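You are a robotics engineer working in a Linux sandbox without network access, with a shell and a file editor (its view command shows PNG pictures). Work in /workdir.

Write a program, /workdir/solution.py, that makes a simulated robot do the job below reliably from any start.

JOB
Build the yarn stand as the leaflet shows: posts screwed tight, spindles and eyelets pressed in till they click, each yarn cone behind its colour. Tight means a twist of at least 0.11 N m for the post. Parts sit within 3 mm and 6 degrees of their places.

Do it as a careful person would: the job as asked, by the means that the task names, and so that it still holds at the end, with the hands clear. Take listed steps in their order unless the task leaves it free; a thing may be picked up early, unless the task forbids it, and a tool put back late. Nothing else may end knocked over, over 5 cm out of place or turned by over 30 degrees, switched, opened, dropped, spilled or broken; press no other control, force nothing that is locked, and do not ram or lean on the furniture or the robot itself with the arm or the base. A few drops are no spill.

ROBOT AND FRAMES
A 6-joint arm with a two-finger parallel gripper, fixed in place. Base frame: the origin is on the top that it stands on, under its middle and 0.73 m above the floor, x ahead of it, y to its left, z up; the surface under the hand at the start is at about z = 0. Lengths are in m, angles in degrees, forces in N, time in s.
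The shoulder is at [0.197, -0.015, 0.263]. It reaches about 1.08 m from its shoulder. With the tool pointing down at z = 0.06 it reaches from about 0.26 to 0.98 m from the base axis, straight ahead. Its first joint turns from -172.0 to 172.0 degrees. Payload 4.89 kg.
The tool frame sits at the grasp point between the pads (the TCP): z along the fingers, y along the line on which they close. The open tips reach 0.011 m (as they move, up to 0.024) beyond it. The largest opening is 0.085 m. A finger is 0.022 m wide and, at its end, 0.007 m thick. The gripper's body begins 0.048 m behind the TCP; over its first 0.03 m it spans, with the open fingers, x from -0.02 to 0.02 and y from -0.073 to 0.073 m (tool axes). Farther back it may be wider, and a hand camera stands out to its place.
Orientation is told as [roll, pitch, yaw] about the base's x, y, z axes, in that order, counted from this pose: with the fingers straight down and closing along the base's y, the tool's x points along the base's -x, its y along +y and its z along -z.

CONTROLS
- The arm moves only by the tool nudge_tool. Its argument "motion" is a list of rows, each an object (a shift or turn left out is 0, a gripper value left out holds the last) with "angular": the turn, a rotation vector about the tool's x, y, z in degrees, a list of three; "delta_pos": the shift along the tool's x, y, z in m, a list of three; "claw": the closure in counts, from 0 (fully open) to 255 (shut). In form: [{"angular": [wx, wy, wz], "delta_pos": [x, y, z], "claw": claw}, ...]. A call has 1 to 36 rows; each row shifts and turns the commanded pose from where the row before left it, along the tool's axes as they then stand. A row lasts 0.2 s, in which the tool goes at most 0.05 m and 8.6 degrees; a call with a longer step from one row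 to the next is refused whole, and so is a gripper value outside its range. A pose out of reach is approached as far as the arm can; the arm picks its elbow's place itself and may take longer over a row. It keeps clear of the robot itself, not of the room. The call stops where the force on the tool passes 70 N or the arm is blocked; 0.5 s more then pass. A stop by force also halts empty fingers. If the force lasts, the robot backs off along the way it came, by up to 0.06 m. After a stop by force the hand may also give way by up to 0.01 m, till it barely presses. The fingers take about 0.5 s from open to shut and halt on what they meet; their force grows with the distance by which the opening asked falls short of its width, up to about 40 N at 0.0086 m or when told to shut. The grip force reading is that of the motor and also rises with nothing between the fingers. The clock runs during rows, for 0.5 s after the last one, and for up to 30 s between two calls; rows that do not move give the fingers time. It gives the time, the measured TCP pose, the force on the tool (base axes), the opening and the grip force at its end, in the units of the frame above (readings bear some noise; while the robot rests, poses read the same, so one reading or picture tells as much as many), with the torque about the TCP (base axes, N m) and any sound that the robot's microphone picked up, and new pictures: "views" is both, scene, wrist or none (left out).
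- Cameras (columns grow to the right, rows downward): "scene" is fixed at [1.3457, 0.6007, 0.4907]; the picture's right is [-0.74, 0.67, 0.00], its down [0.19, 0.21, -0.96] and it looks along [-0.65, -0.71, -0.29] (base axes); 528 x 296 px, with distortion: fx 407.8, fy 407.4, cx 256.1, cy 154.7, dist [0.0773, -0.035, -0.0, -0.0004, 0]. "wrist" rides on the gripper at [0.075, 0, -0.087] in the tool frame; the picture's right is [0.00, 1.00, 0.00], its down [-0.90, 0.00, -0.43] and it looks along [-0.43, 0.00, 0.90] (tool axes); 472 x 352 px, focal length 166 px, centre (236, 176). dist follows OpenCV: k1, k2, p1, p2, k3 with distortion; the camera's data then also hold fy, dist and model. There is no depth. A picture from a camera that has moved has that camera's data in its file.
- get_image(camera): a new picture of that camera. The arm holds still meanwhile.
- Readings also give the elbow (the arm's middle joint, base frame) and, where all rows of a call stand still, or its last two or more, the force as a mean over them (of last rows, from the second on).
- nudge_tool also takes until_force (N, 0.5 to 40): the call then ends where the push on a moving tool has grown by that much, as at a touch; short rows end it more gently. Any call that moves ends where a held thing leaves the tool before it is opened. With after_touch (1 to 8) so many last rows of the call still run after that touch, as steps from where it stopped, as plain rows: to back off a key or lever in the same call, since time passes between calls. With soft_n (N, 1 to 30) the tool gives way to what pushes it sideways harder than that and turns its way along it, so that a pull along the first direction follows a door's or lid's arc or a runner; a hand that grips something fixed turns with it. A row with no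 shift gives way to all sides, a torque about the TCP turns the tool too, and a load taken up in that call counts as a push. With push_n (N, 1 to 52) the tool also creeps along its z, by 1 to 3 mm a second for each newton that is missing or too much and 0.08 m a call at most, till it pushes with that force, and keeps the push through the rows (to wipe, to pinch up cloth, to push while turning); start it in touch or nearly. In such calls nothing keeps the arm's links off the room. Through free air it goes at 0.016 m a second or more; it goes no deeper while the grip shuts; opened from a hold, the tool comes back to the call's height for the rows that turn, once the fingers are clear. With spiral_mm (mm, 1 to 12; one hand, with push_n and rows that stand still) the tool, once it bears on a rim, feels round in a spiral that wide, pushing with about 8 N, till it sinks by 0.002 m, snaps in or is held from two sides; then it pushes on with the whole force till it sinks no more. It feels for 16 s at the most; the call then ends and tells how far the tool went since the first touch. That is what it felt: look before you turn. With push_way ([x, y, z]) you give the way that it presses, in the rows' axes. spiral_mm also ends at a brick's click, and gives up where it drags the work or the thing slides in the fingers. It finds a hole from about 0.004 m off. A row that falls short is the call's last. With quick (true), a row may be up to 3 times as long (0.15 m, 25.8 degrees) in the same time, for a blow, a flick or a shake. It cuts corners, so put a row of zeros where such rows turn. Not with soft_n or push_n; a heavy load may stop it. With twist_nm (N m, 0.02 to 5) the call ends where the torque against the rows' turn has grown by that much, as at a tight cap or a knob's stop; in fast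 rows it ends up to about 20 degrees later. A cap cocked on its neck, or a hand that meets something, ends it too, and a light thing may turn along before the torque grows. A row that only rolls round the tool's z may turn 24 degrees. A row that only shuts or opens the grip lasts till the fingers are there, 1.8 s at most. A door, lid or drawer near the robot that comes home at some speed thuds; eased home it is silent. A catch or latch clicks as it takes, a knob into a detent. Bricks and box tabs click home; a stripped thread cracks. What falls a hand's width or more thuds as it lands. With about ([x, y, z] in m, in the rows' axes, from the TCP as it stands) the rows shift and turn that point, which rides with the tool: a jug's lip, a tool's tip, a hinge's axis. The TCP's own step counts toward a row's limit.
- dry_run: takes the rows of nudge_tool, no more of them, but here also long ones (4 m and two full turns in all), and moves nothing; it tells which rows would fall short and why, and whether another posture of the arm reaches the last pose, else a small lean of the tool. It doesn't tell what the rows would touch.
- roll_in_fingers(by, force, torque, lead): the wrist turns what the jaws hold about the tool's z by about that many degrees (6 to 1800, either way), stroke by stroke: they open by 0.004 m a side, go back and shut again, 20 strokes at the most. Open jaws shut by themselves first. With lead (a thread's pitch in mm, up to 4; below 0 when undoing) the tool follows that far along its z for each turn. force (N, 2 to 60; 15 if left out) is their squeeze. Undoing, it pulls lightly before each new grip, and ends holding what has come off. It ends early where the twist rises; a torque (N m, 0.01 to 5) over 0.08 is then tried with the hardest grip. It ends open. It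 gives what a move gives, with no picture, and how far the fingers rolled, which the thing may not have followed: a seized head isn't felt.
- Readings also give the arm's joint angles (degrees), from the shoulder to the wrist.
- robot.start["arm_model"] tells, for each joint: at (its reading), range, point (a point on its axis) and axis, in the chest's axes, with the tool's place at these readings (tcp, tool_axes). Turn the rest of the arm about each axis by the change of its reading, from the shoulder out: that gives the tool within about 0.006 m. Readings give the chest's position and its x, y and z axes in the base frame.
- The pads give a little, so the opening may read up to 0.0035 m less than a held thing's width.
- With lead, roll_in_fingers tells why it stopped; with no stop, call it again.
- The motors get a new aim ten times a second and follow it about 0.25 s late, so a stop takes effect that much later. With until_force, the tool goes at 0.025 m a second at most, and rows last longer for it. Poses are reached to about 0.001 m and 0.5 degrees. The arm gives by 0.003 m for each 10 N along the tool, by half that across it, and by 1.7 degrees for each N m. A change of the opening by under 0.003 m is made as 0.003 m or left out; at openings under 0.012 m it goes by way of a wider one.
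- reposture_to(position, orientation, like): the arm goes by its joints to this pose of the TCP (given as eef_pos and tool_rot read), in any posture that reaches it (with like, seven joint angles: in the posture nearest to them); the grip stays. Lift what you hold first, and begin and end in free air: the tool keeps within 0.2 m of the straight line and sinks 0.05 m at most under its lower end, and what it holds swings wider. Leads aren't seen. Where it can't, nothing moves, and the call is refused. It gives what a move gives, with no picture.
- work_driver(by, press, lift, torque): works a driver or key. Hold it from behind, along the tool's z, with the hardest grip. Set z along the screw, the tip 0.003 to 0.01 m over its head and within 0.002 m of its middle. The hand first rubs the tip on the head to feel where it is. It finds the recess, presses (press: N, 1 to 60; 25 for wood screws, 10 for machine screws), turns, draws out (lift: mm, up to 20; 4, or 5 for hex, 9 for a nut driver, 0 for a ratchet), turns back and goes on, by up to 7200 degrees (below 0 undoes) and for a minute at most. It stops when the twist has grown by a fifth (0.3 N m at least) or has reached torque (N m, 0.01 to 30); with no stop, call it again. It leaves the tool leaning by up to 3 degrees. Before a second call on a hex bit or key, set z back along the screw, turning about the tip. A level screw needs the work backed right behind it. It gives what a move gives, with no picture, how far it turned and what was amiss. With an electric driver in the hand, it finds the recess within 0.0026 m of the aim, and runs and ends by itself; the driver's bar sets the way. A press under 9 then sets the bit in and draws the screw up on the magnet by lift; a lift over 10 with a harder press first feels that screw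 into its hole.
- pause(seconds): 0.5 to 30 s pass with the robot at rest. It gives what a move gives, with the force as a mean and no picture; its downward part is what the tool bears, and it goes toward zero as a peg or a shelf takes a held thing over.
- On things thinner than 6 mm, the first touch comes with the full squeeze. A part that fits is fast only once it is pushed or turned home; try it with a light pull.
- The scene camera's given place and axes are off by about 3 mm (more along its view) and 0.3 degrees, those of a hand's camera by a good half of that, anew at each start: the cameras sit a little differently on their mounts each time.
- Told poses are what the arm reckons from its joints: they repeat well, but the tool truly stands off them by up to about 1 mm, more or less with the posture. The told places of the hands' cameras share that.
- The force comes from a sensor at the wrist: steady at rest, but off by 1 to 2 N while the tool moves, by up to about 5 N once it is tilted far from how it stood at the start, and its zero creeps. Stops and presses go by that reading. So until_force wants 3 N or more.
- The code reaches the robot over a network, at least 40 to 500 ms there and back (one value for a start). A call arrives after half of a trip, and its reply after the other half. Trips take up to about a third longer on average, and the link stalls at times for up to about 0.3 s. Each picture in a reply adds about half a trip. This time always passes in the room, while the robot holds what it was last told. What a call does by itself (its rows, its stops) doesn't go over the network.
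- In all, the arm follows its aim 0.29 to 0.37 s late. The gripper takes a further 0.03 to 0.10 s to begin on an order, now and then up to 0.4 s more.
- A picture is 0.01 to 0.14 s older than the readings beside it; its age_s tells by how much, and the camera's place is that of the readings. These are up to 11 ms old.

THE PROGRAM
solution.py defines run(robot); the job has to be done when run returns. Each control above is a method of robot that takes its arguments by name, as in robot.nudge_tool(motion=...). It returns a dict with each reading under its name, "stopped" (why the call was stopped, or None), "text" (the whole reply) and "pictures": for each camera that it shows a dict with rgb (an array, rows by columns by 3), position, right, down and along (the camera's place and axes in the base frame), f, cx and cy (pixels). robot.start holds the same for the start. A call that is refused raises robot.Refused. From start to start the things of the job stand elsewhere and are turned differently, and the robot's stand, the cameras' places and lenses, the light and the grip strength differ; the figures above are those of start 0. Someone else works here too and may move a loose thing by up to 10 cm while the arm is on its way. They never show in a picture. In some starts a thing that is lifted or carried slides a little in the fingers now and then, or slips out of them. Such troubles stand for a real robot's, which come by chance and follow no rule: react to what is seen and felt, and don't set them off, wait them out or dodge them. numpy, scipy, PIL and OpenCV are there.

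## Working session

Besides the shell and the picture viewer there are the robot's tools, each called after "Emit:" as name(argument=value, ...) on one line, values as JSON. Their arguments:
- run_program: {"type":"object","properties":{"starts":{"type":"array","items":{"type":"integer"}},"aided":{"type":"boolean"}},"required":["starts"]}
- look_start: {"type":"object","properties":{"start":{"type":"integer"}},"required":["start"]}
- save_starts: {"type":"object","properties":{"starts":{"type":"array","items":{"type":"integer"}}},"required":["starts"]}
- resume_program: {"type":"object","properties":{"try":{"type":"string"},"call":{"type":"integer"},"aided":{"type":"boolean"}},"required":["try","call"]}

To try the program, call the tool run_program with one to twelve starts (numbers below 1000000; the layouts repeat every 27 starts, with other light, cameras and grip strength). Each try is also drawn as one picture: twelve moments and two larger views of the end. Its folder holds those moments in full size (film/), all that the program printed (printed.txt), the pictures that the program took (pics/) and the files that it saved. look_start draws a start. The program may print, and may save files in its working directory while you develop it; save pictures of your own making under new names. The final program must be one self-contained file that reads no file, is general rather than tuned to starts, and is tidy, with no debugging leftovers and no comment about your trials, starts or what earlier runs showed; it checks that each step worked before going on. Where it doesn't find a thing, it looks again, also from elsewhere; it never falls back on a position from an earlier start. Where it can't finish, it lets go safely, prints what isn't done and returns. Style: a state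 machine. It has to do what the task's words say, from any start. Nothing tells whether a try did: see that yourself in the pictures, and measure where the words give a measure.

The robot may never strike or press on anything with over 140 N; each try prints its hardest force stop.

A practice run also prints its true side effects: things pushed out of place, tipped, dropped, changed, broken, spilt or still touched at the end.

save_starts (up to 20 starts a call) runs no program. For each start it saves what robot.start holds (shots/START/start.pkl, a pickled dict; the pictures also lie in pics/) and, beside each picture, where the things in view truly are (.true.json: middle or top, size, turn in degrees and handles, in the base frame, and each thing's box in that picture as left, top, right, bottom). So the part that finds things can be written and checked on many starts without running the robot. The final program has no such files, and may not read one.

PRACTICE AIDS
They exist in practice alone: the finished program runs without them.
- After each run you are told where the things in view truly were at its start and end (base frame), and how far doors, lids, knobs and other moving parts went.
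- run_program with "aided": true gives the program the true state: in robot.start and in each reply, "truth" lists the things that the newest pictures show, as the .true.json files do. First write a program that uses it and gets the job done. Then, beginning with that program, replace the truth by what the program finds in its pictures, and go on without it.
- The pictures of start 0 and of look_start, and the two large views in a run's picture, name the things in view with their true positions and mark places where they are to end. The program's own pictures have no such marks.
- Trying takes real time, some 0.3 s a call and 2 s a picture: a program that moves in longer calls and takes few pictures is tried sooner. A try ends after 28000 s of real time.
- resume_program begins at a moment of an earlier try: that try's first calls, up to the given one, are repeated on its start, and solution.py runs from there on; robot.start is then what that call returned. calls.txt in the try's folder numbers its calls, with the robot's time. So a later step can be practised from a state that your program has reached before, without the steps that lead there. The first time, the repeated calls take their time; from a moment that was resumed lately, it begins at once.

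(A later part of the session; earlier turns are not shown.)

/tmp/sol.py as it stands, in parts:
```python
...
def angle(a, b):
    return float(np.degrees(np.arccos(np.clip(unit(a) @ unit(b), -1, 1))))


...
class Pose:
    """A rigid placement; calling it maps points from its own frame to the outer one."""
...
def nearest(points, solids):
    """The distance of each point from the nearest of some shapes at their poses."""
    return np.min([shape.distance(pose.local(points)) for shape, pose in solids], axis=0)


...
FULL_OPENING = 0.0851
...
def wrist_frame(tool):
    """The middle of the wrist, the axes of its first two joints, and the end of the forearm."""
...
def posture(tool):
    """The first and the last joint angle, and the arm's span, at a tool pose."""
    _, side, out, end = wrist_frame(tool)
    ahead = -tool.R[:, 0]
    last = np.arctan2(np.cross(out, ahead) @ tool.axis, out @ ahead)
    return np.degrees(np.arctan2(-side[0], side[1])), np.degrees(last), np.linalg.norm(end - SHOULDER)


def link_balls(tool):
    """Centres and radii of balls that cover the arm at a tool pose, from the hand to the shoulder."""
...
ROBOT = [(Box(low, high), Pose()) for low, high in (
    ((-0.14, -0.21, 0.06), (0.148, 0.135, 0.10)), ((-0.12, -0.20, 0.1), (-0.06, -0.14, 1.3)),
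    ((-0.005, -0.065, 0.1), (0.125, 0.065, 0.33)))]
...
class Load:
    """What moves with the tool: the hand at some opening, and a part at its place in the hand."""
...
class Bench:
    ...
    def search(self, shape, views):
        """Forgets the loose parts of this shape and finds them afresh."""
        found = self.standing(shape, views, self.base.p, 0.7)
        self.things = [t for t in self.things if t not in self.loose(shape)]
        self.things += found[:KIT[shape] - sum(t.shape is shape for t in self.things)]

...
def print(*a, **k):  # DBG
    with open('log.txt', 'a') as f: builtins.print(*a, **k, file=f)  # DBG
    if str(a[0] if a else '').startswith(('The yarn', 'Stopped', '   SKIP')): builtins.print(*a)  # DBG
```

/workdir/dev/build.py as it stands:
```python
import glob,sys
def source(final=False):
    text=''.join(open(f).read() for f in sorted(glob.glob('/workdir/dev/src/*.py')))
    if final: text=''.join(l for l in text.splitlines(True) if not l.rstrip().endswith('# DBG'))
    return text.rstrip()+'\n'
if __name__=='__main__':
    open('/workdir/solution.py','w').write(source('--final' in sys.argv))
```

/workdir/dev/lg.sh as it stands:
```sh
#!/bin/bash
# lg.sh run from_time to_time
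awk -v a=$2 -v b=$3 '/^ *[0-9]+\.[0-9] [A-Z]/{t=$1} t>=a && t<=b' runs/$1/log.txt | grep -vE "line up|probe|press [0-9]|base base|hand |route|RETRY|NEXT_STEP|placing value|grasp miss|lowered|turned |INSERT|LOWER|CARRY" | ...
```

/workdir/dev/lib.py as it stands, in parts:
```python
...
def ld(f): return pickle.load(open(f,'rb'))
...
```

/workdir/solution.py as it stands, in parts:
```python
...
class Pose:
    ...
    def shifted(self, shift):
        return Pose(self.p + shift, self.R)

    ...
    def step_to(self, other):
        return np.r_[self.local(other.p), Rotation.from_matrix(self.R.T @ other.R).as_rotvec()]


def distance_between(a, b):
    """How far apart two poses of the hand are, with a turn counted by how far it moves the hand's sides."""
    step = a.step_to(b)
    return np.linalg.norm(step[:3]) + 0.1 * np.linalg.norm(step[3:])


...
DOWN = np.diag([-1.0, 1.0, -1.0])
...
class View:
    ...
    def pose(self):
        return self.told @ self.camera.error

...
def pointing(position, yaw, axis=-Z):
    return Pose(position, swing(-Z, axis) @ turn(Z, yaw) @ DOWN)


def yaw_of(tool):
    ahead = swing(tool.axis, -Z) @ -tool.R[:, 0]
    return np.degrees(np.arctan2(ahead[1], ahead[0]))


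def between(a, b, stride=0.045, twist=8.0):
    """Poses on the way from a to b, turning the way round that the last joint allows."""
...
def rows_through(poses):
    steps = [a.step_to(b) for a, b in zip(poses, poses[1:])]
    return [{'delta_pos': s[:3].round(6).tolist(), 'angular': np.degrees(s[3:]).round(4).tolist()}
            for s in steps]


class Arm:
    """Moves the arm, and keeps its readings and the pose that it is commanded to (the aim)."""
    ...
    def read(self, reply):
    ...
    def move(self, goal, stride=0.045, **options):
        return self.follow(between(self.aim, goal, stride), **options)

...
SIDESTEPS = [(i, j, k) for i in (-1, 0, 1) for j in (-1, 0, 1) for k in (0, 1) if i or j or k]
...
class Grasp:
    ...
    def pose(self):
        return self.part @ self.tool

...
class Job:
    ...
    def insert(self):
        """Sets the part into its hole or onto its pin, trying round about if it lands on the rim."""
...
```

```bash
cd /workdir && dev/lg.sh 021_start9 235 663 150 | grep -v -E "grasp value|laying|found|leaning" | head -90; grep -n -A28 "^def rim_shades" dev/src/*.py | cut -d- -f3- | cut -c1-140
```

```text
 236.1 CHECK 
   #20 check post q 0.77 [-0.51  0.63 -0.22 -0.13 -0.3   0.  ] err [-0.1  -1.04 -0.87]
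 239.1 FIND guide bar at +0 mm
   #21 refit guide bar q 0.88 [-0.4  -0.59  0.03 -0.    0.   -0.01] err [-0.22 -1.25 -0.2 ]
   #22 refit guide bar q 0.92 [-0.32 -0.44 -0.37  0.   -0.    0.04] err [ 0.18 -0.88 -0.57]
 245.3 TAKE 
   #23 refit guide bar q 0.89 [ 0.12 -0.05  0.16  0.    0.    0.02] err [ 0.29 -0.95 -0.41]
   gripped 0.0300 of 0.0300 38.8 [-0.17  0.11  0.64] [0.04 0.27 0.01]
   shades [0.27 0.24] [0.27 0.24]
   ! 254.7 thud None
   FLUNG after 13 of 11 at [ 538.72 -280.23  293.49]
   TROUBLE the guide bar slipped out of the fingers
 258.8 CHECK 
   #24 check guide bar q 0.13 [-0.08 -0.16  0.88  0.   -0.17 -0.17] err [   2.23 -113.9   162.85]
   #25 check guide bar q 0.15 [-0.5   0.44 -0.65  0.15  0.57  0.13] err [   3.27 -114.26  161.32]
   #26 check guide bar q 0.15 [ 0.14 -0.51 -3.52  0.17  0.62 -0.12] err [   1.11 -114.45  158.46]
   TROUBLE the guide bar is not at its place
 268.9 FIND guide bar at +0 mm
   #33 refit guide bar q 0.89 [ 0.06  0.13 -0.53 -0.    0.   -0.08] err [-0.03 -1.62 -0.34]
   #34 refit guide bar q 0.92 [ 0.29  0.59  0.01  0.   -0.    0.01] err [ 0.24 -1.02 -0.33]
 300.8 TAKE 
   #35 refit guide bar q 0.90 [ 0.09 -0.16 -0.08 -0.    0.    0.02] err [ 0.33 -1.18 -0.41]
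   gripped 0.0300 of 0.0300 39.3 [-0.41  0.33  0.95] [ 0.03 -0.37  0.09]
   shades [0.34 0.31] [0.27 0.24]
   ! 310.9 thud None
   FLUNG after 10 of 11 at [ 538.34 -280.29  293.39]
   TROUBLE the guide bar slipped out of the fingers
 315.0 CHECK 
   #36 check guide bar q 0.13 [-0.02  0.07  2.11 -0.02  0.16 -0.19] err [ -6.72 -33.91 142.08]
   #37 check guide bar q 0.13 [-0.8   0.29  0.11  0.15  0.67  0.06] err [ -5.67 -34.47 140.08]
   #38 check guide bar q 0.13 [-0.19 -0.05 -5.39  0.14  1.36  0.24] err [ -7.24 -34.53 134.59]
   TROUBLE the guide bar is not at its place
 325.1 FIND guide bar at +0 mm
   #45 refit guide bar q 0.82 [-0.09  0.52 -0.08 -1.1  -0.06 -0.07] err [-0.63 -1.   -0.55]
   #46 refit guide bar q 0.83 [ 0.66 -0.11 -0.02  0.    0.    0.04] err [ 0.03 -1.1  -0.57]
 369.0 TAKE 
   #47 refit guide bar q 0.78 [ 0.13  0.08 -0.12 -0.    0.    0.05] err [ 0.17 -1.02 -0.69]
   gripped 0.0300 of 0.0300 38.9 [-0.69  0.42  0.78] [-0.06 -0.3   0.08]
   shades [0.28 0.27] [0.27 0.24]
   ! 378.6 thud None
   FLUNG after 13 of 10 at [ 538.09 -280.77  294.31]
   TROUBLE the guide bar slipped out of the fingers
 382.7 CHECK 
   #48 check guide bar q 0.15 [-0.59 -0.45  1.78  0.14 -0.2   0.1 ] err [-26.41 -56.11 141.76]
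   #49 check guide bar q 0.13 [-0.46 -0.12  0.18  0.12  0.03  0.3 ] err [-25.62 -56.1  140.16]
   #50 check guide bar q 0.12 [-0.61 -0.18 -1.11  0.07 -0.02 -0.3 ] err [-26.22 -56.38 138.86]
   TROUBLE the guide bar is not at its place
 392.8 FIND guide bar at +0 mm
 411.3 SHOVE 
   shove [ 0.5  -0.27  0.1 ] [-0.05  0.42 -0.91] [-0.02  0.07  0.  ]
   shoved [-14.55  73.9   -0.04] [ 2.2 -0.3 -0.2]
   TROUBLE the guide bar is hemmed in
 453.2 FIND guide bar at +0 mm
 469.1 SHOVE 
   shove [ 0.57 -0.24  0.08] [ 0.  0. -1.] [-0.02  0.07  0.  ]
   shoved [-15.67  75.65   0.27] [-0.4 -0.2 -0.6]
   TROUBLE the guide bar is hemmed in
 510.2 FIND guide bar at +0 mm
 525.8 SHOVE 
   shove [ 0.56 -0.24  0.09] [ 0.  0. -1.] [-0.02  0.07  0.  ]
   shoved [-14.85  75.98   0.48] [ 0.4 -0.6 -0.7]
   TROUBLE the guide bar is hemmed in
 566.9 FIND guide bar at +0 mm
   #75 refit guide bar q 0.69 [ 2.38  0.65 -4.    1.81 -0.01 -0.15] err [ 1.76 -0.   -3.35]
   #76 refit guide bar q 0.70 [-1.76 -0.05  0.07  0.    0.   -0.09] err [ 0.05 -0.4  -3.29]
 606.5 TAKE 
   #77 refit guide bar q 0.68 [ 0.   -0.12  0.43 -0.    0.    0.03] err [ 0.07 -0.52 -2.86]
   gripped 0.0300 of 0.0300 38.6 [-0.53  0.16  0.33] [ 0.   -0.04 -0.01]
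   shades [0.5  0.48] [0.27 0.24]
 613.0 LAY_OUT 
   lay out worth 0.0710 of 100
 625.9 TURN_OVER 
   #79 refit guide bar q 0.75 [-0.55 -0.23 -0.78 -0.1   0.04  0.05] err [ 0.71 -0.06 -3.36]
   #80 refit guide bar q 0.77 [ 0.4   0.06  0.27 -7.75  0.05 -0.02] err [ 0.81 -1.02 -3.03]
   #81 refit guide bar q 0.76 [-0.17  0.1   0.27 -0.54  0.22  0.  ] err [ 0.65 -0.89 -2.77]
   gripped 0.0300 of 0.0300 38.4 [ 0.13 -0.87  4.69] [-0.07  0.01  0.04]
   ERROR Traceback (most recent call last):
  File "solution.py", line 2013, in run
    state = getattr(self, state.name.lower())()
  File "solution.py", line 2289, in turn_over
    arm.follow([grasp.part @ tool for tool in RAISING[1:]])
    ~~~~~~~~~~^^^^^^^^^^^^^^^^^^^^^^^^^^^^^^^^^^^^^^^^^^^^^
  File "solution.py", line 1087, in follow
    self.read(self.robot.nudge_tool(motion=rows, **options))
              ~~~~~~~~~~~~~~~~~~~~~^^^^^^^^^^^^^^^^^^^^^^^^
    return self._answer()
           ~~~~~~~~~~~~^^
dev/src/c_vision.py:161:def rim_shades(view, bar):
    """How light the far wall of each hole of the bar is, against the wood beyond it, where it shows aslant."""
    shades = []
    for hole in bar(np.outer(CONE_PLACES, X)):
        ray = hole - view.pose.p
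        side = unit(np.cross(bar.axis, ray))
        points = (hole + np.outer([0.004, 0.0085], np.cross(side, bar.axis))[:, None]
                  + np.outer([-0.0015, 0, 0.0015], side))
        if 32 < angle(-ray, bar.axis) < 58 and np.linalg.norm(ray) < 0.24 and view.sees(points).all():
            wall, wood = view.sample(view.rgb[..., 0], view.project(points)).mean(axis=1) + 10
            shades.append(wall / wood)
    return tuple(shades)


def colour_of(views, shape, pose):
    """The colour of a yarn cone; other parts have none that matters."""
    return yarn_colour(views, pose(circle(0.077 * Z, 0.0145, 12)[0])) if shape is CONE else ''


# ---------------------------------------------------------------- fitting shapes to edges

class EdgeMatch:
    """The edges that a view shows near those of a shape at a pose."""

    def __init__(self, view, shape, pose, others, reach):
        self.view = view
        eye = view.pose.p
        self.points, tangents = shape.edges(pose.local(eye))
        world = pose(self.points)
```

```bash
cd /workdir && cat > dev/t_self.py <<'EOF'
from lib import *
import re
data=[]
for f in glob.glob('runs/025_start*/probe.pkl'):
    for poses,n,text in ld(f):
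        m=re.search(r'\(row (\d+): ([^;]*);',text)
        P=[Pose(p,R) for p,R in poses]
        last=int(m.group(1))-1 if m else len(P)
        if last<=n: 
            if m: print('early',text[:120])
            continue
        for q in P[n:last-1]: data.append((q,0))
        if m and 'body' in m.group(2): data.append((P[last-1],1))
        elif m and 'joint 3' in m.group(2): data.append((P[last-1],3))
pickle.dump([(q.p,q.R,k) for q,k in data],open('/tmp/self.pkl','wb'))
load=Load(FULL_OPENING)
def feats(q):
    balls,radii=link_balls(q)
    hand=np.concatenate([q(load.bulk),q(load.tips)])
    a=(cdist(hand,balls[18:28])-radii[18:28]).min()
    a2=(cdist(balls[:6],balls[18:28])-radii[18:28]-radii[:6,None]).min()
    b=(cdist(hand,balls[28:])-radii[28:]).min()
    b2=(cdist(balls[:18],balls[28:])-radii[28:]-radii[:18,None]).min()
    c=(nearest(np.concatenate([balls[:28]]),ROBOT)-radii[:28]).min()
    c2=nearest(hand,ROBOT).min()
    w,side,out,end=wrist_frame(q)
    return a,a2,b,b2,c,c2,posture(q)[2],angle(q.axis,side),angle(q.axis,-Z)
bad=np.array([feats(q) for q,k in data if k==1])
ok=np.array([feats(q) for q,k in data if k==0][::3])
j3=np.array([feats(q) for q,k in data if k==3])
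np.set_printoptions(precision=3,suppress=True)
print('hand-fore, grip-fore, hand-upper, wrist-upper, arm-robot, hand-robot, span, axis-side, lean')
for r in bad[np.argsort(bad[:,0])][::3]: print(r)
print('ok min',ok.min(0)); print('ok 1%',np.percentile(ok,1,axis=0))
print('j3 span',np.sort(j3[:,6]))
EOF
cd dev && sed -i 's#runs/025#../runs/025#' t_self.py && python t_self.py
```

```text
early would fall short: row 4, 5, 6, 7, 8, 9, 10, 11, 12, 13, 14, 15, 16, 17, 18, 19, 20, 21, 22, 23, 24, 25, 26, 27, 28, 29, 
early would fall short: row 4, 5, 6, 7, 8, 9, 10, 11, 12, 13, 14, 15, 16, 17, 18, 19, 20, 21, 22, 23, 24, 25, 26, 27, 28, 29, 
early would fall short: row 4, 5, 6 (row 4: the arm would meet the robot's body; short by 0.069 m and 0.0 degrees; another pos
early would fall short: row 4, 5, 6, 7, 8, 9, 10, 11 (row 4: the arm would meet the robot's body; short by 0.051 m and 0.0 deg
early would fall short: row 3, 4 (row 3: the arm would meet the robot's body; short by 0.066 m and 0.0 degrees; another postur
early would fall short: row 4, 30, 31, 32 (row 4: the arm would meet the robot's body; short by 0.049 m and 0.0 degrees; no cl
hand-fore, grip-fore, hand-upper, wrist-upper, arm-robot, hand-robot, span, axis-side, lean
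[ -0.018   0.036   0.133   0.001  -0.004   0.064   0.148 147.589  64.   ]
[  0.007   0.027   0.289   0.192   0.189   0.294   0.368 157.395  68.   ]
[  0.007   0.025   0.338   0.258   0.286   0.559   0.629 159.902  70.   ]
[  0.011   0.032   0.198   0.035   0.049   0.154   0.18  151.486  68.   ]
[  0.012   0.033   0.363   0.261   0.258   0.339   0.513 150.127  62.   ]
[  0.012   0.027   0.357   0.266   0.279   0.502   0.55  157.491  70.   ]
[  0.013   0.034   0.376   0.269   0.281   0.564   0.722 149.524  62.   ]
[  0.013   0.032   0.378   0.264   0.301   0.64    0.722 151.497  62.   ]
[  0.014   0.03    0.37    0.26    0.285   0.537   0.642 153.949  64.   ]
[  0.014   0.034   0.299   0.196   0.192   0.3     0.376 149.672  64.   ]
[  0.015   0.035   0.35    0.254   0.296   0.616   0.77  148.606  62.   ]
[  0.015   0.036   0.361   0.277   0.27    0.526   0.585 147.891  68.   ]
[  0.015   0.029   0.369   0.233   0.251   0.413   0.46  154.709  66.   ]
[  0.015   0.036   0.366   0.266   0.275   0.493   0.597 147.974  58.   ]
[  0.016   0.035   0.344   0.254   0.295   0.527   0.709 148.815  68.   ]
[  0.016   0.029   0.367   0.227   0.241   0.314   0.449 155.09   66.   ]
[  0.016   0.025   0.367   0.265   0.268   0.463   0.654 159.757  70.   ]
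[  0.017   0.036   0.33    0.207   0.194   0.326   0.417 147.71   58.   ]
[  0.018   0.036   0.313   0.195   0.206   0.258   0.398 147.169  58.   ]
[  0.026   0.06    0.145  -0.     -0.001   0.07    0.148 123.864  40.   ]
[  0.046   0.054   0.144   0.001   0.015   0.082   0.15  130.614  52.   ]
[  0.053   0.039   0.147  -0.001   0.013   0.114   0.193 106.316  60.   ]
[  0.073   0.059   0.199   0.025   0.009   0.059   0.157 117.298  36.   ]
[ 0.085  0.045  0.22   0.067  0.     0.169  0.268 94.88  50.   ]
[  0.088   0.059   0.195   0.018   0.026   0.009   0.15  109.564  32.   ]
[  0.103   0.061   0.189   0.02    0.031   0.022   0.153 101.976  24.   ]
[ 0.107  0.077  0.002  0.066  0.071  0.025  0.211 83.105 28.   ]
[ 0.116  0.077  0.068  0.041 -0.008  0.04   0.191 83.056 10.   ]
[ 0.12   0.046  0.207  0.049  0.019  0.149  0.232 79.17  58.   ]
[ 0.124  0.047  0.203  0.037  0.008  0.137  0.2   74.54  40.   ]
[ 0.127  0.052  0.177  0.015  0.002  0.175  0.142 73.852 44.   ]
[ 0.139  0.077  0.134  0.     0.014  0.159  0.149 78.02  48.   ]
[ 0.142  0.077 -0.     0.053  0.074  0.02   0.227 77.325 28.   ]
[ 0.146  0.077 -0.022  0.053  0.064  0.056  0.206 67.62  34.   ]
[ 0.148  0.077  0.166  0.043 -0.002  0.049  0.195 70.858 22.   ]
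[ 0.151  0.077  0.149  0.103 -0.004  0.038  0.263 71.09  32.   ]
[ 0.158  0.077  0.008  0.031  0.046  0.087  0.175 62.553 30.   ]
[ 0.16   0.057  0.169  0.016  0.007  0.17   0.146 53.79  48.   ]
[ 0.162  0.077 -0.008  0.05   0.063  0.062  0.19  51.153 42.   ]
[ 0.165  0.077  0.276  0.115 -0.001  0.157  0.277 58.027 32.   ]
[ 0.171  0.077  0.045  0.123 -0.011  0.108  0.298 43.301 66.   ]
[ 0.173  0.051  0.213  0.086  0.015  0.175  0.251 44.63  62.   ]
[ 0.175  0.077  0.265  0.123 -0.002  0.179  0.29  48.097 42.   ]
[ 0.176  0.064  0.243  0.103  0.02   0.151  0.242 48.969 48.   ]
[ 0.176  0.077  0.065  0.001  0.022  0.158  0.149 41.187 54.   ]
[ 0.18   0.068  0.215  0.064  0.021  0.16   0.205 42.634 48.   ]
[ 0.181  0.077  0.074  0.054 -0.007  0.107  0.201 44.727 50.   ]
[ 0.184  0.077  0.043  0.015  0.041  0.153  0.153 37.559 54.   ]
[ 0.185  0.061  0.181  0.06   0.02   0.131  0.195 40.849 52.   ]
[ 0.19   0.077  0.216  0.068 -0.001  0.111  0.217 30.152 60.   ]
[ 0.193  0.055  0.149  0.041  0.012  0.236  0.172 26.619 66.   ]
ok min [-0.036  0.006 -0.011 -0.002 -0.009  0.008  0.145 20.015  0.   ]
ok 1% [-0.011  0.031  0.061  0.036  0.022  0.065  0.18  28.366  0.   ]
j3 span [0.822 0.822 0.822 0.823 0.823 0.823 0.823 0.823 0.823 0.823 0.823 0.823 0.823 0.823 0.823 0.824 0.824 0.824 0.824 0.824 0.824 0.824 0.824 0.824 0.824 0.824 0.824 0.824
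 0.824 0.824 0.824 0.824 0.824 0.824 0.824 0.825 0.825 0.825 0.825 0.825 0.825 0.825 0.825 0.825 0.825 0.825 0.825 0.825 0.825 0.825 0.825 0.825 0.825 0.825 0.825 0.825
 0.826 0.826 0.826 0.826 0.826 0.826 0.826 0.826 0.826 0.826 0.826 0.827 0.827 0.827 0.827 0.827 0.827 0.827 0.827 0.827 0.827 0.827 0.827 0.827 0.827 0.827 0.828 0.828
 0.828 0.828 0.828 0.828 0.828 0.828 0.828 0.828 0.828 0.828 0.829 0.829 0.829 0.829 0.829 0.83  0.83 ]
```

```bash
cd /workdir && cat > dev/selfprobe2.py <<'EOF'


def run(robot):
    arm = Arm(robot)
    for i in range(16):
        goal = arm.aim.shifted(np.array([0.003, -0.003, 0]))
        r = robot.nudge_tool(motion=rows_through([arm.aim, goal])); arm.read(r); arm.aim = goal
        w, side, out, end = wrist_frame(arm.pose)
        builtins.print(i, (arm.pose.p - goal.p) * 1000, '%.1f' % angle(arm.pose.axis, goal.axis), r['joint angles'], 'end z %.3f wrist z %.3f' % (end[2], w[2]), arm.force, r['stopped'], r.get('out of reach, approached as far as the arm can'))
        if r['stopped']: break
EOF
python - <<'EOF'
import sys; sys.path.insert(0,'dev')
from build import source
open('solution.py','w').write(source()+open('dev/selfprobe2.py').read())
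EOF
```

```text
(no output)
```

Emit:
resume_program(try="021_start13", call=449)

```text
start 13: the program ran to its end; ended at 1044 s after 16 calls; force stops 0; side effects: none; picture: runs/026_start13/film.png
truly, at the start (base frame, m): cone holder middle [0.244, -0.559, 0.019], turned 150.0 degrees; yarn cone middle [0.865, -0.392, 0.051], turned -180.0 degrees; cone holder middle [0.309, -0.434, 0.027], turned 172.0 degrees; yarn cone middle [0.78, -0.292, 0.051], turned -180.0 degrees; cone holder middle [0.384, -0.424, 0.027], turned -130.0 degrees; yarn cone middle [0.78, -0.392, 0.051], turned -180.0 degrees; cone holder middle [0.128, -0.261, 0.019], turned -54.0 degrees; yarn cone middle [0.865, -0.292, 0.051], turned -180.0 degrees; guide bar middle [0.535, -0.207, 0.015], turned -180.0 degrees; post middle [0.69, -0.437, 0.095], turned -180.0 degrees; post middle [0.62, -0.437, 0.095], turned -180.0 degrees; cone spindle middle [0.295, -0.222, 0.057], turned -180.0 degrees; cone spindle middle [0.295, -0.292, 0.057], turned -180.0 degrees; cone spindle middle [0.235, -0.222, 0.057], turned -180.0 degrees; cone spindle middle [0.235, -0.292, 0.057], turned -180.0 degrees; eyelet middle [0.885, -0.21, 0.02], turned -180.0 degrees
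truly, at the end (base frame, m): cone holder middle [0.577, -0.331, 0.049], turned -142.0 degrees; yarn cone middle [0.865, -0.392, 0.051], turned 180.0 degrees; cone holder middle [0.437, -0.331, 0.049], turned -152.0 degrees; yarn cone middle [0.78, -0.292, 0.051], turned 180.0 degrees; cone holder middle [0.646, -0.331, 0.049], turned -120.0 degrees; yarn cone middle [0.78, -0.392, 0.051], turned 180.0 degrees; cone holder middle [0.608, -0.062, 0.019], turned 87.0 degrees; yarn cone middle [0.865, -0.292, 0.051], turned 180.0 degrees; guide bar middle [0.535, -0.207, 0.015], turned 180.0 degrees; post middle [0.373, -0.332, 0.105], turned 165.0 degrees; post middle [0.709, -0.33, 0.105], turned -165.0 degrees; cone spindle middle [0.436, -0.331, 0.065], turned 140.0 degrees; cone spindle middle [0.646, -0.33, 0.065], turned -101.0 degrees; cone spindle middle [0.506, -0.331, 0.065], turned -169.0 degrees; cone spindle middle [0.576, -0.331, 0.065], turned -129.0 degrees; eyelet middle [0.885, -0.21, 0.02], turned 180.0 degrees
0 [-0.2 -0.3 -0.3] 0.0 [4.3, 55.4, 0.0, 116.2, 182.7, 153.3, -102.7] end z 0.116 wrist z 0.135 [-1.7  1.5  1.9] None None
1 [-0.2  0.   0. ] 0.1 [4.0, 55.7, 0.0, 115.8, 183.2, 153.2, -103.4] end z 0.115 wrist z 0.135 [-2.5  2.2  2. ] None None
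2 [-0.4 -0.1 -0.2] 0.1 [3.6, 55.9, 0.0, 115.4, 183.7, 153.1, -104.2] end z 0.114 wrist z 0.135 [-1.8  2.1  2.3] None None
3 [-0.4 -0.2 -0.2] 0.0 [3.3, 56.1, 0.0, 115.0, 184.2, 153.0, -105.0] end z 0.112 wrist z 0.135 [-1.2  1.8  2. ] None None
4 [-0.5 -0.2 -0.1] 0.1 [2.9, 56.3, 0.0, 114.6, 184.7, 153.0, -105.7] end z 0.111 wrist z 0.135 [-1.5  2.4  1.5] None None
5 [-0.3  0.  -0.2] 0.1 [2.6, 56.6, 0.0, 114.2, 185.1, 152.9, -106.5] end z 0.110 wrist z 0.135 [-1.7  2.   2.2] None None
6 [-0.6  0.3 -0.2] 0.1 [2.3, 56.8, 0.0, 113.7, 185.6, 152.8, -107.2] end z 0.109 wrist z 0.135 [-1.7  1.7  2.2] None None
7 [-0.6  0.3 -0.3] 0.0 [1.9, 57.0, 0.0, 113.3, 186.0, 152.7, -107.9] end z 0.108 wrist z 0.135 [-2.1  1.8  1.9] None None
8 [-1.   0.2 -0.5] 0.1 [1.6, 57.2, 0.0, 112.9, 186.4, 152.6, -108.6] end z 0.107 wrist z 0.135 [-1.4  2.   2.5] None None
9 [-0.7  0.2 -0.5] 0.1 [1.2, 57.4, 0.0, 112.4, 186.8, 152.5, -109.3] end z 0.106 wrist z 0.135 [-0.9  1.8  1.8] None None
10 [-0.6  0.5 -0.5] 0.1 [0.9, 57.7, 0.0, 112.0, 187.1, 152.4, -110.0] end z 0.105 wrist z 0.135 [-1.4  2.1  1.8] None None
11 [-0.6  0.1 -0.6] 0.0 [0.6, 57.9, 0.0, 111.5, 187.5, 152.3, -110.7] end z 0.103 wrist z 0.135 [-1.7  2.4  2.5] None None
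12 [-0.5  0.  -0.6] 0.0 [0.2, 58.1, 0.0, 111.0, 187.9, 152.2, -111.3] end z 0.102 wrist z 0.135 [-1.7  1.9  2.5] None None
13 [-0.7  0.1 -0.7] 0.0 [-0.1, 58.3, 0.0, 110.6, 188.2, 152.1, -112.0] end z 0.101 wrist z 0.135 [-2.   2.   2.1] None None
14 [-0.6  0.1 -0.7] 0.1 [-0.4, 58.5, 0.0, 110.1, 188.5, 152.0, -112.6] end z 0.101 wrist z 0.135 [-1.7  2.4  1.9] None None
15 [-1.1  0.3 -0.9] 0.1 [-0.7, 58.7, 0.0, 109.6, 188.8, 151.9, -113.2] end z 0.100 wrist z 0.134 [-1.5  2.4  1.9] None None
```

```bash
cd /workdir && cat > dev/selfprobe3.py <<'EOF'


def run(robot):
    arm = Arm(robot)
    R = Rotation.from_euler('xyz', [0.7, 63.8, 100.7], degrees=True).as_matrix() @ DOWN
    key = 'out of reach, approached as far as the arm can'
    safe = Pose([0.5877, -0.07, 0.33], R)
    for shifts in ([(0, 0, .02)] * 3, [(0, 0, .02), (0, 0, .04), (0, 0, .04)], [(.02, 0, .02)] * 3, [(-.02, 0, .02)] * 3, [(0, .02, .02)] * 3,
                   [(.02, -.02, .02), (0, 0, .04), (0, 0, .04)], [(-.02, -.02, .02), (0, 0, .04), (0, 0, .04)], [(0, -.02, .02), (0, 0, .04), (0, 0, .04)]):
        arm.move(safe)
        r = robot.nudge_tool(motion=[{'delta_pos': [0, 0, -0.0137]}] * 6); arm.read(r); arm.aim = arm.pose
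        builtins.print('at limit', arm.pose.p, r['joint angles'], r.get(key))
        poses = [arm.aim.shifted(s) for s in np.cumsum(shifts, axis=0)]
        rows = rows_through([arm.aim] + poses)
        builtins.print('   dry', robot.dry_run(motion=rows)['text'][:230])
        before = arm.pose
        r = robot.nudge_tool(motion=rows); arm.read(r); arm.aim = arm.pose
        builtins.print('   real', shifts[0], (arm.pose.p - before.p) * 1000, r['tool_rot'], r['joint angles'], r['stopped'], r.get(key))
        if abs(r['joint angles'][-1] + 100) > 40: break
EOF
python - <<'EOF'
import sys; sys.path.insert(0,'dev')
from build import source
open('solution.py','w').write(source()+open('dev/selfprobe3.py').read())
EOF
```

```text
(no output)
```

Emit:
run_program(starts=[13], aided=true)

```text
start 13: the program ran to its end; ended at 35 s after 20 calls; force stops 0; side effects: none; picture: runs/027_start13/film.png
truly, at the start (base frame, m): cone holder middle [0.244, -0.559, 0.019], turned 150.0 degrees; yarn cone middle [0.865, -0.392, 0.051], turned -180.0 degrees; cone holder middle [0.309, -0.434, 0.027], turned 172.0 degrees; yarn cone middle [0.78, -0.292, 0.051], turned -180.0 degrees; cone holder middle [0.384, -0.424, 0.027], turned -130.0 degrees; yarn cone middle [0.78, -0.392, 0.051], turned -180.0 degrees; cone holder middle [0.128, -0.261, 0.019], turned -54.0 degrees; yarn cone middle [0.865, -0.292, 0.051], turned -180.0 degrees; guide bar middle [0.535, -0.207, 0.015], turned -180.0 degrees; post middle [0.69, -0.437, 0.095], turned -180.0 degrees; post middle [0.62, -0.437, 0.095], turned -180.0 degrees; cone spindle middle [0.295, -0.222, 0.057], turned -180.0 degrees; cone spindle middle [0.295, -0.292, 0.057], turned -180.0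 degrees; cone spindle middle [0.235, -0.222, 0.057], turned -180.0 degrees; cone spindle middle [0.235, -0.292, 0.057], turned -180.0 degrees; eyelet middle [0.885, -0.21, 0.02], turned -180.0 degrees
truly, at the end (base frame, m): cone holder middle [0.244, -0.559, 0.019], turned 150.0 degrees; yarn cone middle [0.865, -0.392, 0.051], turned -180.0 degrees; cone holder middle [0.309, -0.434, 0.027], turned 172.0 degrees; yarn cone middle [0.78, -0.292, 0.051], turned -180.0 degrees; cone holder middle [0.384, -0.424, 0.027], turned -130.0 degrees; yarn cone middle [0.78, -0.392, 0.051], turned -180.0 degrees; cone holder middle [0.128, -0.261, 0.019], turned -54.0 degrees; yarn cone middle [0.865, -0.292, 0.051], turned -180.0 degrees; guide bar middle [0.535, -0.207, 0.015], turned -180.0 degrees; post middle [0.69, -0.437, 0.095], turned -180.0 degrees; post middle [0.62, -0.437, 0.095], turned -180.0 degrees; cone spindle middle [0.295, -0.222, 0.057], turned -180.0 degrees; cone spindle middle [0.295, -0.292, 0.057], turned -180.0 degrees; cone spindle middle [0.235, -0.222, 0.057], turned -180.0 degrees; cone spindle middle [0.235, -0.292, 0.057], turned -180.0 degrees; eyelet middle [0.885, -0.21, 0.02], turned -180.0 degrees
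at limit [0.58 0.01 0.37] [9.4, 8.8, 0.0, 110.0, 119.7, 148.9, -82.4] None
   dry every row is in reach
   real (0, 0, 0.02) [ 0.  -0.1 59.8] [-14.0, 57.8, 83.5] [9.4, 5.3, 0.0, 104.4, 110.7, 148.8, -82.4] None None
at limit [0.57 0.05 0.44] [14.6, 6.5, 0.0, 100.6, 99.0, 150.2, -75.1] None
   dry every row is in reach
   real (0, 0, 0.02) [-0.4  0.4 99.9] [-9.7, 59.9, 88.9] [14.6, 4.2, 0.0, 88.2, 84.4, 150.0, -75.2] None None
at limit [0.56 0.07 0.49] [17.0, 6.0, 0.0, 93.3, 86.4, 151.3, -72.2] None
   dry every row is in reach
   real (0.02, 0, 0.02) [60.4 -0.6 60.1] [-6.1, 61.8, 93.1] [15.2, 12.5, 0.0, 77.5, 80.3, 151.5, -75.7] None None
at limit [0.6  0.09 0.5 ] [17.6, 11.0, 0.0, 85.5, 81.9, 151.6, -71.7] None
   dry every row is in reach
   real (-0.02, 0, 0.02) [-60.4   0.3  60.7] [-3.3, 62.5, 96.2] [19.7, 3.8, 0.0, 84.0, 69.7, 151.0, -67.7] None None
at limit [0.55 0.09 0.49] [19.3, 5.7, 0.0, 92.4, 79.8, 151.8, -68.8] None
   dry every row is in reach
   real (0, 0.02, 0.02) [-0.4 60.3 59.7] [-1.3, 63.3, 98.4] [25.2, 11.1, 0.0, 75.2, 58.4, 149.5, -57.8] None None
```

```bash
cd /workdir && cat > dev/selfprobe3.py <<'EOF'


def run(robot):
    arm = Arm(robot)
    R = Rotation.from_euler('xyz', [0.7, 63.8, 100.7], degrees=True).as_matrix() @ DOWN
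    key = 'out of reach, approached as far as the arm can'
    home = pointing([0.5877, -0.05, 0.33], yaw_of(Pose(R=R)))
    safe = Pose([0.5877, -0.05, 0.22], R)
    def go(poses, label):
        rows = rows_through([arm.aim] + poses)
        dry = robot.dry_run(motion=rows)['text']
        before = arm.pose
        r = robot.nudge_tool(motion=rows); arm.read(r); arm.aim = arm.pose
        builtins.print(label, 'dry', dry[:110], '\n    moved', (arm.pose.p - before.p) * 1000, 'turned %.1f' % np.degrees(np.linalg.norm(before.step_to(arm.pose)[3:])), 'miss %.1f mm' % (1000 * distance_between(arm.pose, poses[-1])), r['joint angles'], r['stopped'], r.get(key))
    for shifts in ([(0, 0, .02)] * 3, [(0, 0, .02), (0, 0, .04), (0, 0, .04)], [(-.02, 0, .02)] * 3, [(0, .02, .02)] * 3, [(-.02, .02, .02)] * 3, [(.02, .02, .02)] * 3):
        arm.move(home); arm.aim = arm.pose
        go(between(arm.aim, safe, 0.02, 3), 'lean')
        go(between(arm.aim, arm.aim.shifted(-0.08 * arm.aim.axis), 0.0137), 'back')
        go([arm.aim.shifted(s) for s in np.cumsum(shifts, axis=0)], str(shifts[0]))
EOF
python - <<'EOF'
import sys; sys.path.insert(0,'dev')
from build import source
open('solution.py','w').write(source()+open('dev/selfprobe3.py').read())
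EOF
```

```text
(no output)
```

Emit:
run_program(starts=[13], aided=true)

```text
start 13: the program ran to its end; ended at 89 s after 42 calls; force stops 0; side effects: none; picture: runs/028_start13/film.png
truly, at the start (base frame, m): cone holder middle [0.244, -0.559, 0.019], turned 150.0 degrees; yarn cone middle [0.865, -0.392, 0.051], turned -180.0 degrees; cone holder middle [0.309, -0.434, 0.027], turned 172.0 degrees; yarn cone middle [0.78, -0.292, 0.051], turned -180.0 degrees; cone holder middle [0.384, -0.424, 0.027], turned -130.0 degrees; yarn cone middle [0.78, -0.392, 0.051], turned -180.0 degrees; cone holder middle [0.128, -0.261, 0.019], turned -54.0 degrees; yarn cone middle [0.865, -0.292, 0.051], turned -180.0 degrees; guide bar middle [0.535, -0.207, 0.015], turned -180.0 degrees; post middle [0.69, -0.437, 0.095], turned -180.0 degrees; post middle [0.62, -0.437, 0.095], turned -180.0 degrees; cone spindle middle [0.295, -0.222, 0.057], turned -180.0 degrees; cone spindle middle [0.295, -0.292, 0.057], turned -180.0 degrees; cone spindle middle [0.235, -0.222, 0.057], turned -180.0 degrees; cone spindle middle [0.235, -0.292, 0.057], turned -180.0 degrees; eyelet middle [0.885, -0.21, 0.02], turned -180.0 degrees
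truly, at the end (base frame, m): cone holder middle [0.244, -0.559, 0.019], turned 150.0 degrees; yarn cone middle [0.865, -0.392, 0.051], turned -180.0 degrees; cone holder middle [0.309, -0.434, 0.027], turned 172.0 degrees; yarn cone middle [0.78, -0.292, 0.051], turned -180.0 degrees; cone holder middle [0.384, -0.424, 0.027], turned -130.0 degrees; yarn cone middle [0.78, -0.392, 0.051], turned -180.0 degrees; cone holder middle [0.128, -0.261, 0.019], turned -54.0 degrees; yarn cone middle [0.865, -0.292, 0.051], turned -180.0 degrees; guide bar middle [0.535, -0.207, 0.015], turned -180.0 degrees; post middle [0.69, -0.437, 0.095], turned -180.0 degrees; post middle [0.62, -0.437, 0.095], turned -180.0 degrees; cone spindle middle [0.295, -0.222, 0.057], turned -180.0 degrees; cone spindle middle [0.295, -0.292, 0.057], turned -180.0 degrees; cone spindle middle [0.235, -0.222, 0.057], turned -180.0 degrees; cone spindle middle [0.235, -0.292, 0.057], turned -180.0 degrees; eyelet middle [0.885, -0.21, 0.02], turned -180.0 degrees
turned 0.1 miss 0.8 mm [9.5, 8.1, 0.0, 108.9, 118.0, 147.1, -91.3] None None
lean dry would fall short: row 26, 27, 28 (row 26: the arm would meet the robot's body; short by 0.004 m and 2.0 degree 
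    moved [ -1.5   0.3 -97.8] turned 56.9 miss 24.4 mm [1.9, 22.5, 0.0, 120.4, 154.9, 146.3, -104.9] None row 26 (row 26: the arm would meet the robot's body; short by 0.004 m and 2.0 degrees)
back dry every row is in reach 
    moved [-11.3  66.2  43.2] turned 0.1 miss 0.4 mm [9.6, 16.4, 0.0, 116.0, 132.8, 147.2, -91.0] None None
(-0.02, 0, 0.02) dry every row is in reach 
    moved [-59.1  -0.2  59.9] turned 0.1 miss 1.2 mm [10.7, 3.7, 0.0, 120.0, 122.4, 147.1, -89.0] None None
lean dry would fall short: row 26, 27, 28 (row 26: the arm would meet the robot's body; short by 0.004 m and 2.0 degree 
    moved [  0.2   0.7 -96.8] turned 56.9 miss 25.1 mm [1.9, 22.4, 0.0, 120.3, 154.9, 146.2, -104.9] None row 26 (row 26: the arm would meet the robot's body; short by 0.004 m and 2.0 degrees)
back dry every row is in reach 
    moved [-12.3  65.9  43. ] turned 0.1 miss 1.0 mm [9.5, 16.4, 0.0, 115.9, 132.9, 147.1, -91.1] None None
(0, 0.02, 0.02) dry every row is in reach 
    moved [ 0.1 60.6 60.2] turned 0.0 miss 0.6 mm [16.0, 13.3, 0.0, 106.1, 110.1, 146.6, -79.3] None None
lean dry would fall short: row 26, 27, 28 (row 26: the arm would meet the robot's body; short by 0.004 m and 2.0 degree 
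    moved [ -0.3  -1.2 -96.7] turned 57.5 miss 24.8 mm [1.9, 22.6, 0.0, 120.3, 154.9, 146.5, -104.9] None row 26 (row 26: the arm would meet the robot's body; short by 0.004 m and 2.0 degrees)
back dry every row is in reach 
    moved [-11.3  66.8  42.4] turned 0.0 miss 0.8 mm [9.5, 16.6, 0.0, 115.8, 132.7, 147.4, -90.9] None None
(-0.02, 0.02, 0.02) dry every row is in reach 
    moved [-60.4  59.8  60. ] turned 0.1 miss 0.6 mm [17.9, 6.6, 0.0, 113.6, 107.9, 146.5, -75.8] None None
lean dry would fall short: row 26, 27, 28 (row 26: the arm would meet the robot's body; short by 0.004 m and 2.0 degree 
    moved [ -0.6   0.3 -96.9] turned 57.5 miss 24.0 mm [2.0, 22.6, 0.0, 120.4, 155.1, 146.7, -104.7] None row 26 (row 26: the arm would meet the robot's body; short by 0.004 m and 2.0 degrees)
back dry every row is in reach 
    moved [-11.6  65.9  43.1] turned 0.0 miss 0.6 mm [9.6, 16.6, 0.0, 115.9, 132.8, 147.5, -90.7] None None
(0.02, 0.02, 0.02) dry every row is in reach 
    moved [60.1 59.8 60.1] turned 0.1 miss 0.4 mm [14.4, 20.2, 0.0, 97.6, 110.6, 147.2, -81.8] None None
```

```bash
cd /workdir && cat > dev/selfprobe2.py <<'EOF'


def run(robot):
    arm = Arm(robot)
    def dry(label, rows):
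        builtins.print(label, robot.dry_run(motion=rows)['text'][:200].replace("the arm would meet the robot's body", 'BODY').replace('no clear posture reaches the last pose from here', 'NO'))
    dry('claw', [{'claw': 0}])
    for s in SIDESTEPS:
        if s[2] == 0: continue
        poses = [arm.aim.shifted(0.02 * np.array(s)), arm.aim.shifted(0.04 * np.array(s))]
        rows = rows_through([arm.aim] + poses)
        dry(s, rows)
    r = robot.nudge_tool(motion=[{'claw': 0}]); arm.read(r)
    builtins.print('opened', r['eef_pos'], r['joint angles'], r['stopped'], r.get('out of reach, approached as far as the arm can'))
    dry('still', [{'delta_pos': [0, 0, 0]}])
    for s in SIDESTEPS:
        if s[2] == 0: continue
        poses = [arm.aim.shifted(0.02 * np.array(s)), arm.aim.shifted(0.04 * np.array(s))]
        rows = rows_through([arm.aim] + poses)
        dry(s, rows)
EOF
python - <<'EOF'
import sys; sys.path.insert(0,'dev')
from build import source
open('solution.py','w').write(source()+open('dev/selfprobe2.py').read())
EOF
```

```text
(no output)
```

Emit:
resume_program(try="021_start13", call=449)

```text
start 13: the program ran to its end; ended at 1034 s after 21 calls; force stops 1, the hardest at 162 N; side effects: none; picture: runs/029_start13/film.png
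truly, at the start (base frame, m): cone holder middle [0.244, -0.559, 0.019], turned 150.0 degrees; yarn cone middle [0.865, -0.392, 0.051], turned -180.0 degrees; cone holder middle [0.309, -0.434, 0.027], turned 172.0 degrees; yarn cone middle [0.78, -0.292, 0.051], turned -180.0 degrees; cone holder middle [0.384, -0.424, 0.027], turned -130.0 degrees; yarn cone middle [0.78, -0.392, 0.051], turned -180.0 degrees; cone holder middle [0.128, -0.261, 0.019], turned -54.0 degrees; yarn cone middle [0.865, -0.292, 0.051], turned -180.0 degrees; guide bar middle [0.535, -0.207, 0.015], turned -180.0 degrees; post middle [0.69, -0.437, 0.095], turned -180.0 degrees; post middle [0.62, -0.437, 0.095], turned -180.0 degrees; cone spindle middle [0.295, -0.222, 0.057], turned -180.0 degrees; cone spindle middle [0.295, -0.292, 0.057], turned -180.0 degrees; cone spindle middle [0.235, -0.222, 0.057], turned -180.0 degrees; cone spindle middle [0.235, -0.292, 0.057], turned -180.0 degrees; eyelet middle [0.885, -0.21, 0.02], turned -180.0 degrees
truly, at the end (base frame, m): cone holder middle [0.577, -0.331, 0.049], turned -142.0 degrees; yarn cone middle [0.865, -0.392, 0.051], turned 180.0 degrees; cone holder middle [0.437, -0.331, 0.049], turned -152.0 degrees; yarn cone middle [0.78, -0.292, 0.051], turned 180.0 degrees; cone holder middle [0.646, -0.331, 0.049], turned -120.0 degrees; yarn cone middle [0.78, -0.392, 0.051], turned 180.0 degrees; cone holder middle [0.603, -0.059, 0.019], turned 96.0 degrees; yarn cone middle [0.865, -0.292, 0.051], turned 180.0 degrees; guide bar middle [0.535, -0.207, 0.015], turned 180.0 degrees; post middle [0.373, -0.332, 0.105], turned 165.0 degrees; post middle [0.709, -0.33, 0.105], turned -165.0 degrees; cone spindle middle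 [0.436, -0.331, 0.065], turned 140.0 degrees; cone spindle middle [0.646, -0.33, 0.065], turned -101.0 degrees; cone spindle middle [0.506, -0.331, 0.065], turned -169.0 degrees; cone spindle middle [0.576, -0.331, 0.065], turned -129.0 degrees; eyelet middle [0.885, -0.21, 0.02], turned 180.0 degrees
claw every row is in reach
(-1, -1, 1) every row is in reach
(-1, 0, 1) every row is in reach
(-1, 1, 1) would fall short: row 1, 2 (row 1: BODY; short by 0.035 m and 0.0 degrees; another posture of the arm reaches the last pose)
(0, -1, 1) every row is in reach
(0, 0, 1) would fall short: row 1, 2 (row 1: BODY; short by 0.02 m and 0.0 degrees; NO; it does with the tool turned by [1.0, -7.0, 1
(0, 1, 1) would fall short: row 1, 2 (row 1: BODY; short by 0.028 m and 0.0 degrees; another posture of the arm reaches the last pose)
(1, -1, 1) every row is in reach
(1, 0, 1) would fall short: row 1, 2 (row 1: BODY; short by 0.028 m and 0.0 degrees; NO; it does with the tool turned by [1.0, -7.0, 
(1, 1, 1) would fall short: row 1, 2 (row 1: BODY; short by 0.035 m and 0.0 degrees; NO; it does with the tool turned by [1.0, -7.0, 
opened [0.6172, -0.0672, 0.0173] [2.3, 57.1, 0.0, 107.8, 162.1, 157.4, -84.1] stopped in row 1: the force on the tool passed its limit at 162 N (the readings are from after the stop); the commanded pose is now the measured one None
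still every row is in reach
(-1, -1, 1) every row is in reach
(-1, 0, 1) every row is in reach
(-1, 1, 1) every row is in reach
(0, -1, 1) every row is in reach
(0, 0, 1) every row is in reach
(0, 1, 1) every row is in reach
(1, -1, 1) every row is in reach
(1, 0, 1) every row is in reach
(1, 1, 1) every row is in reach
```

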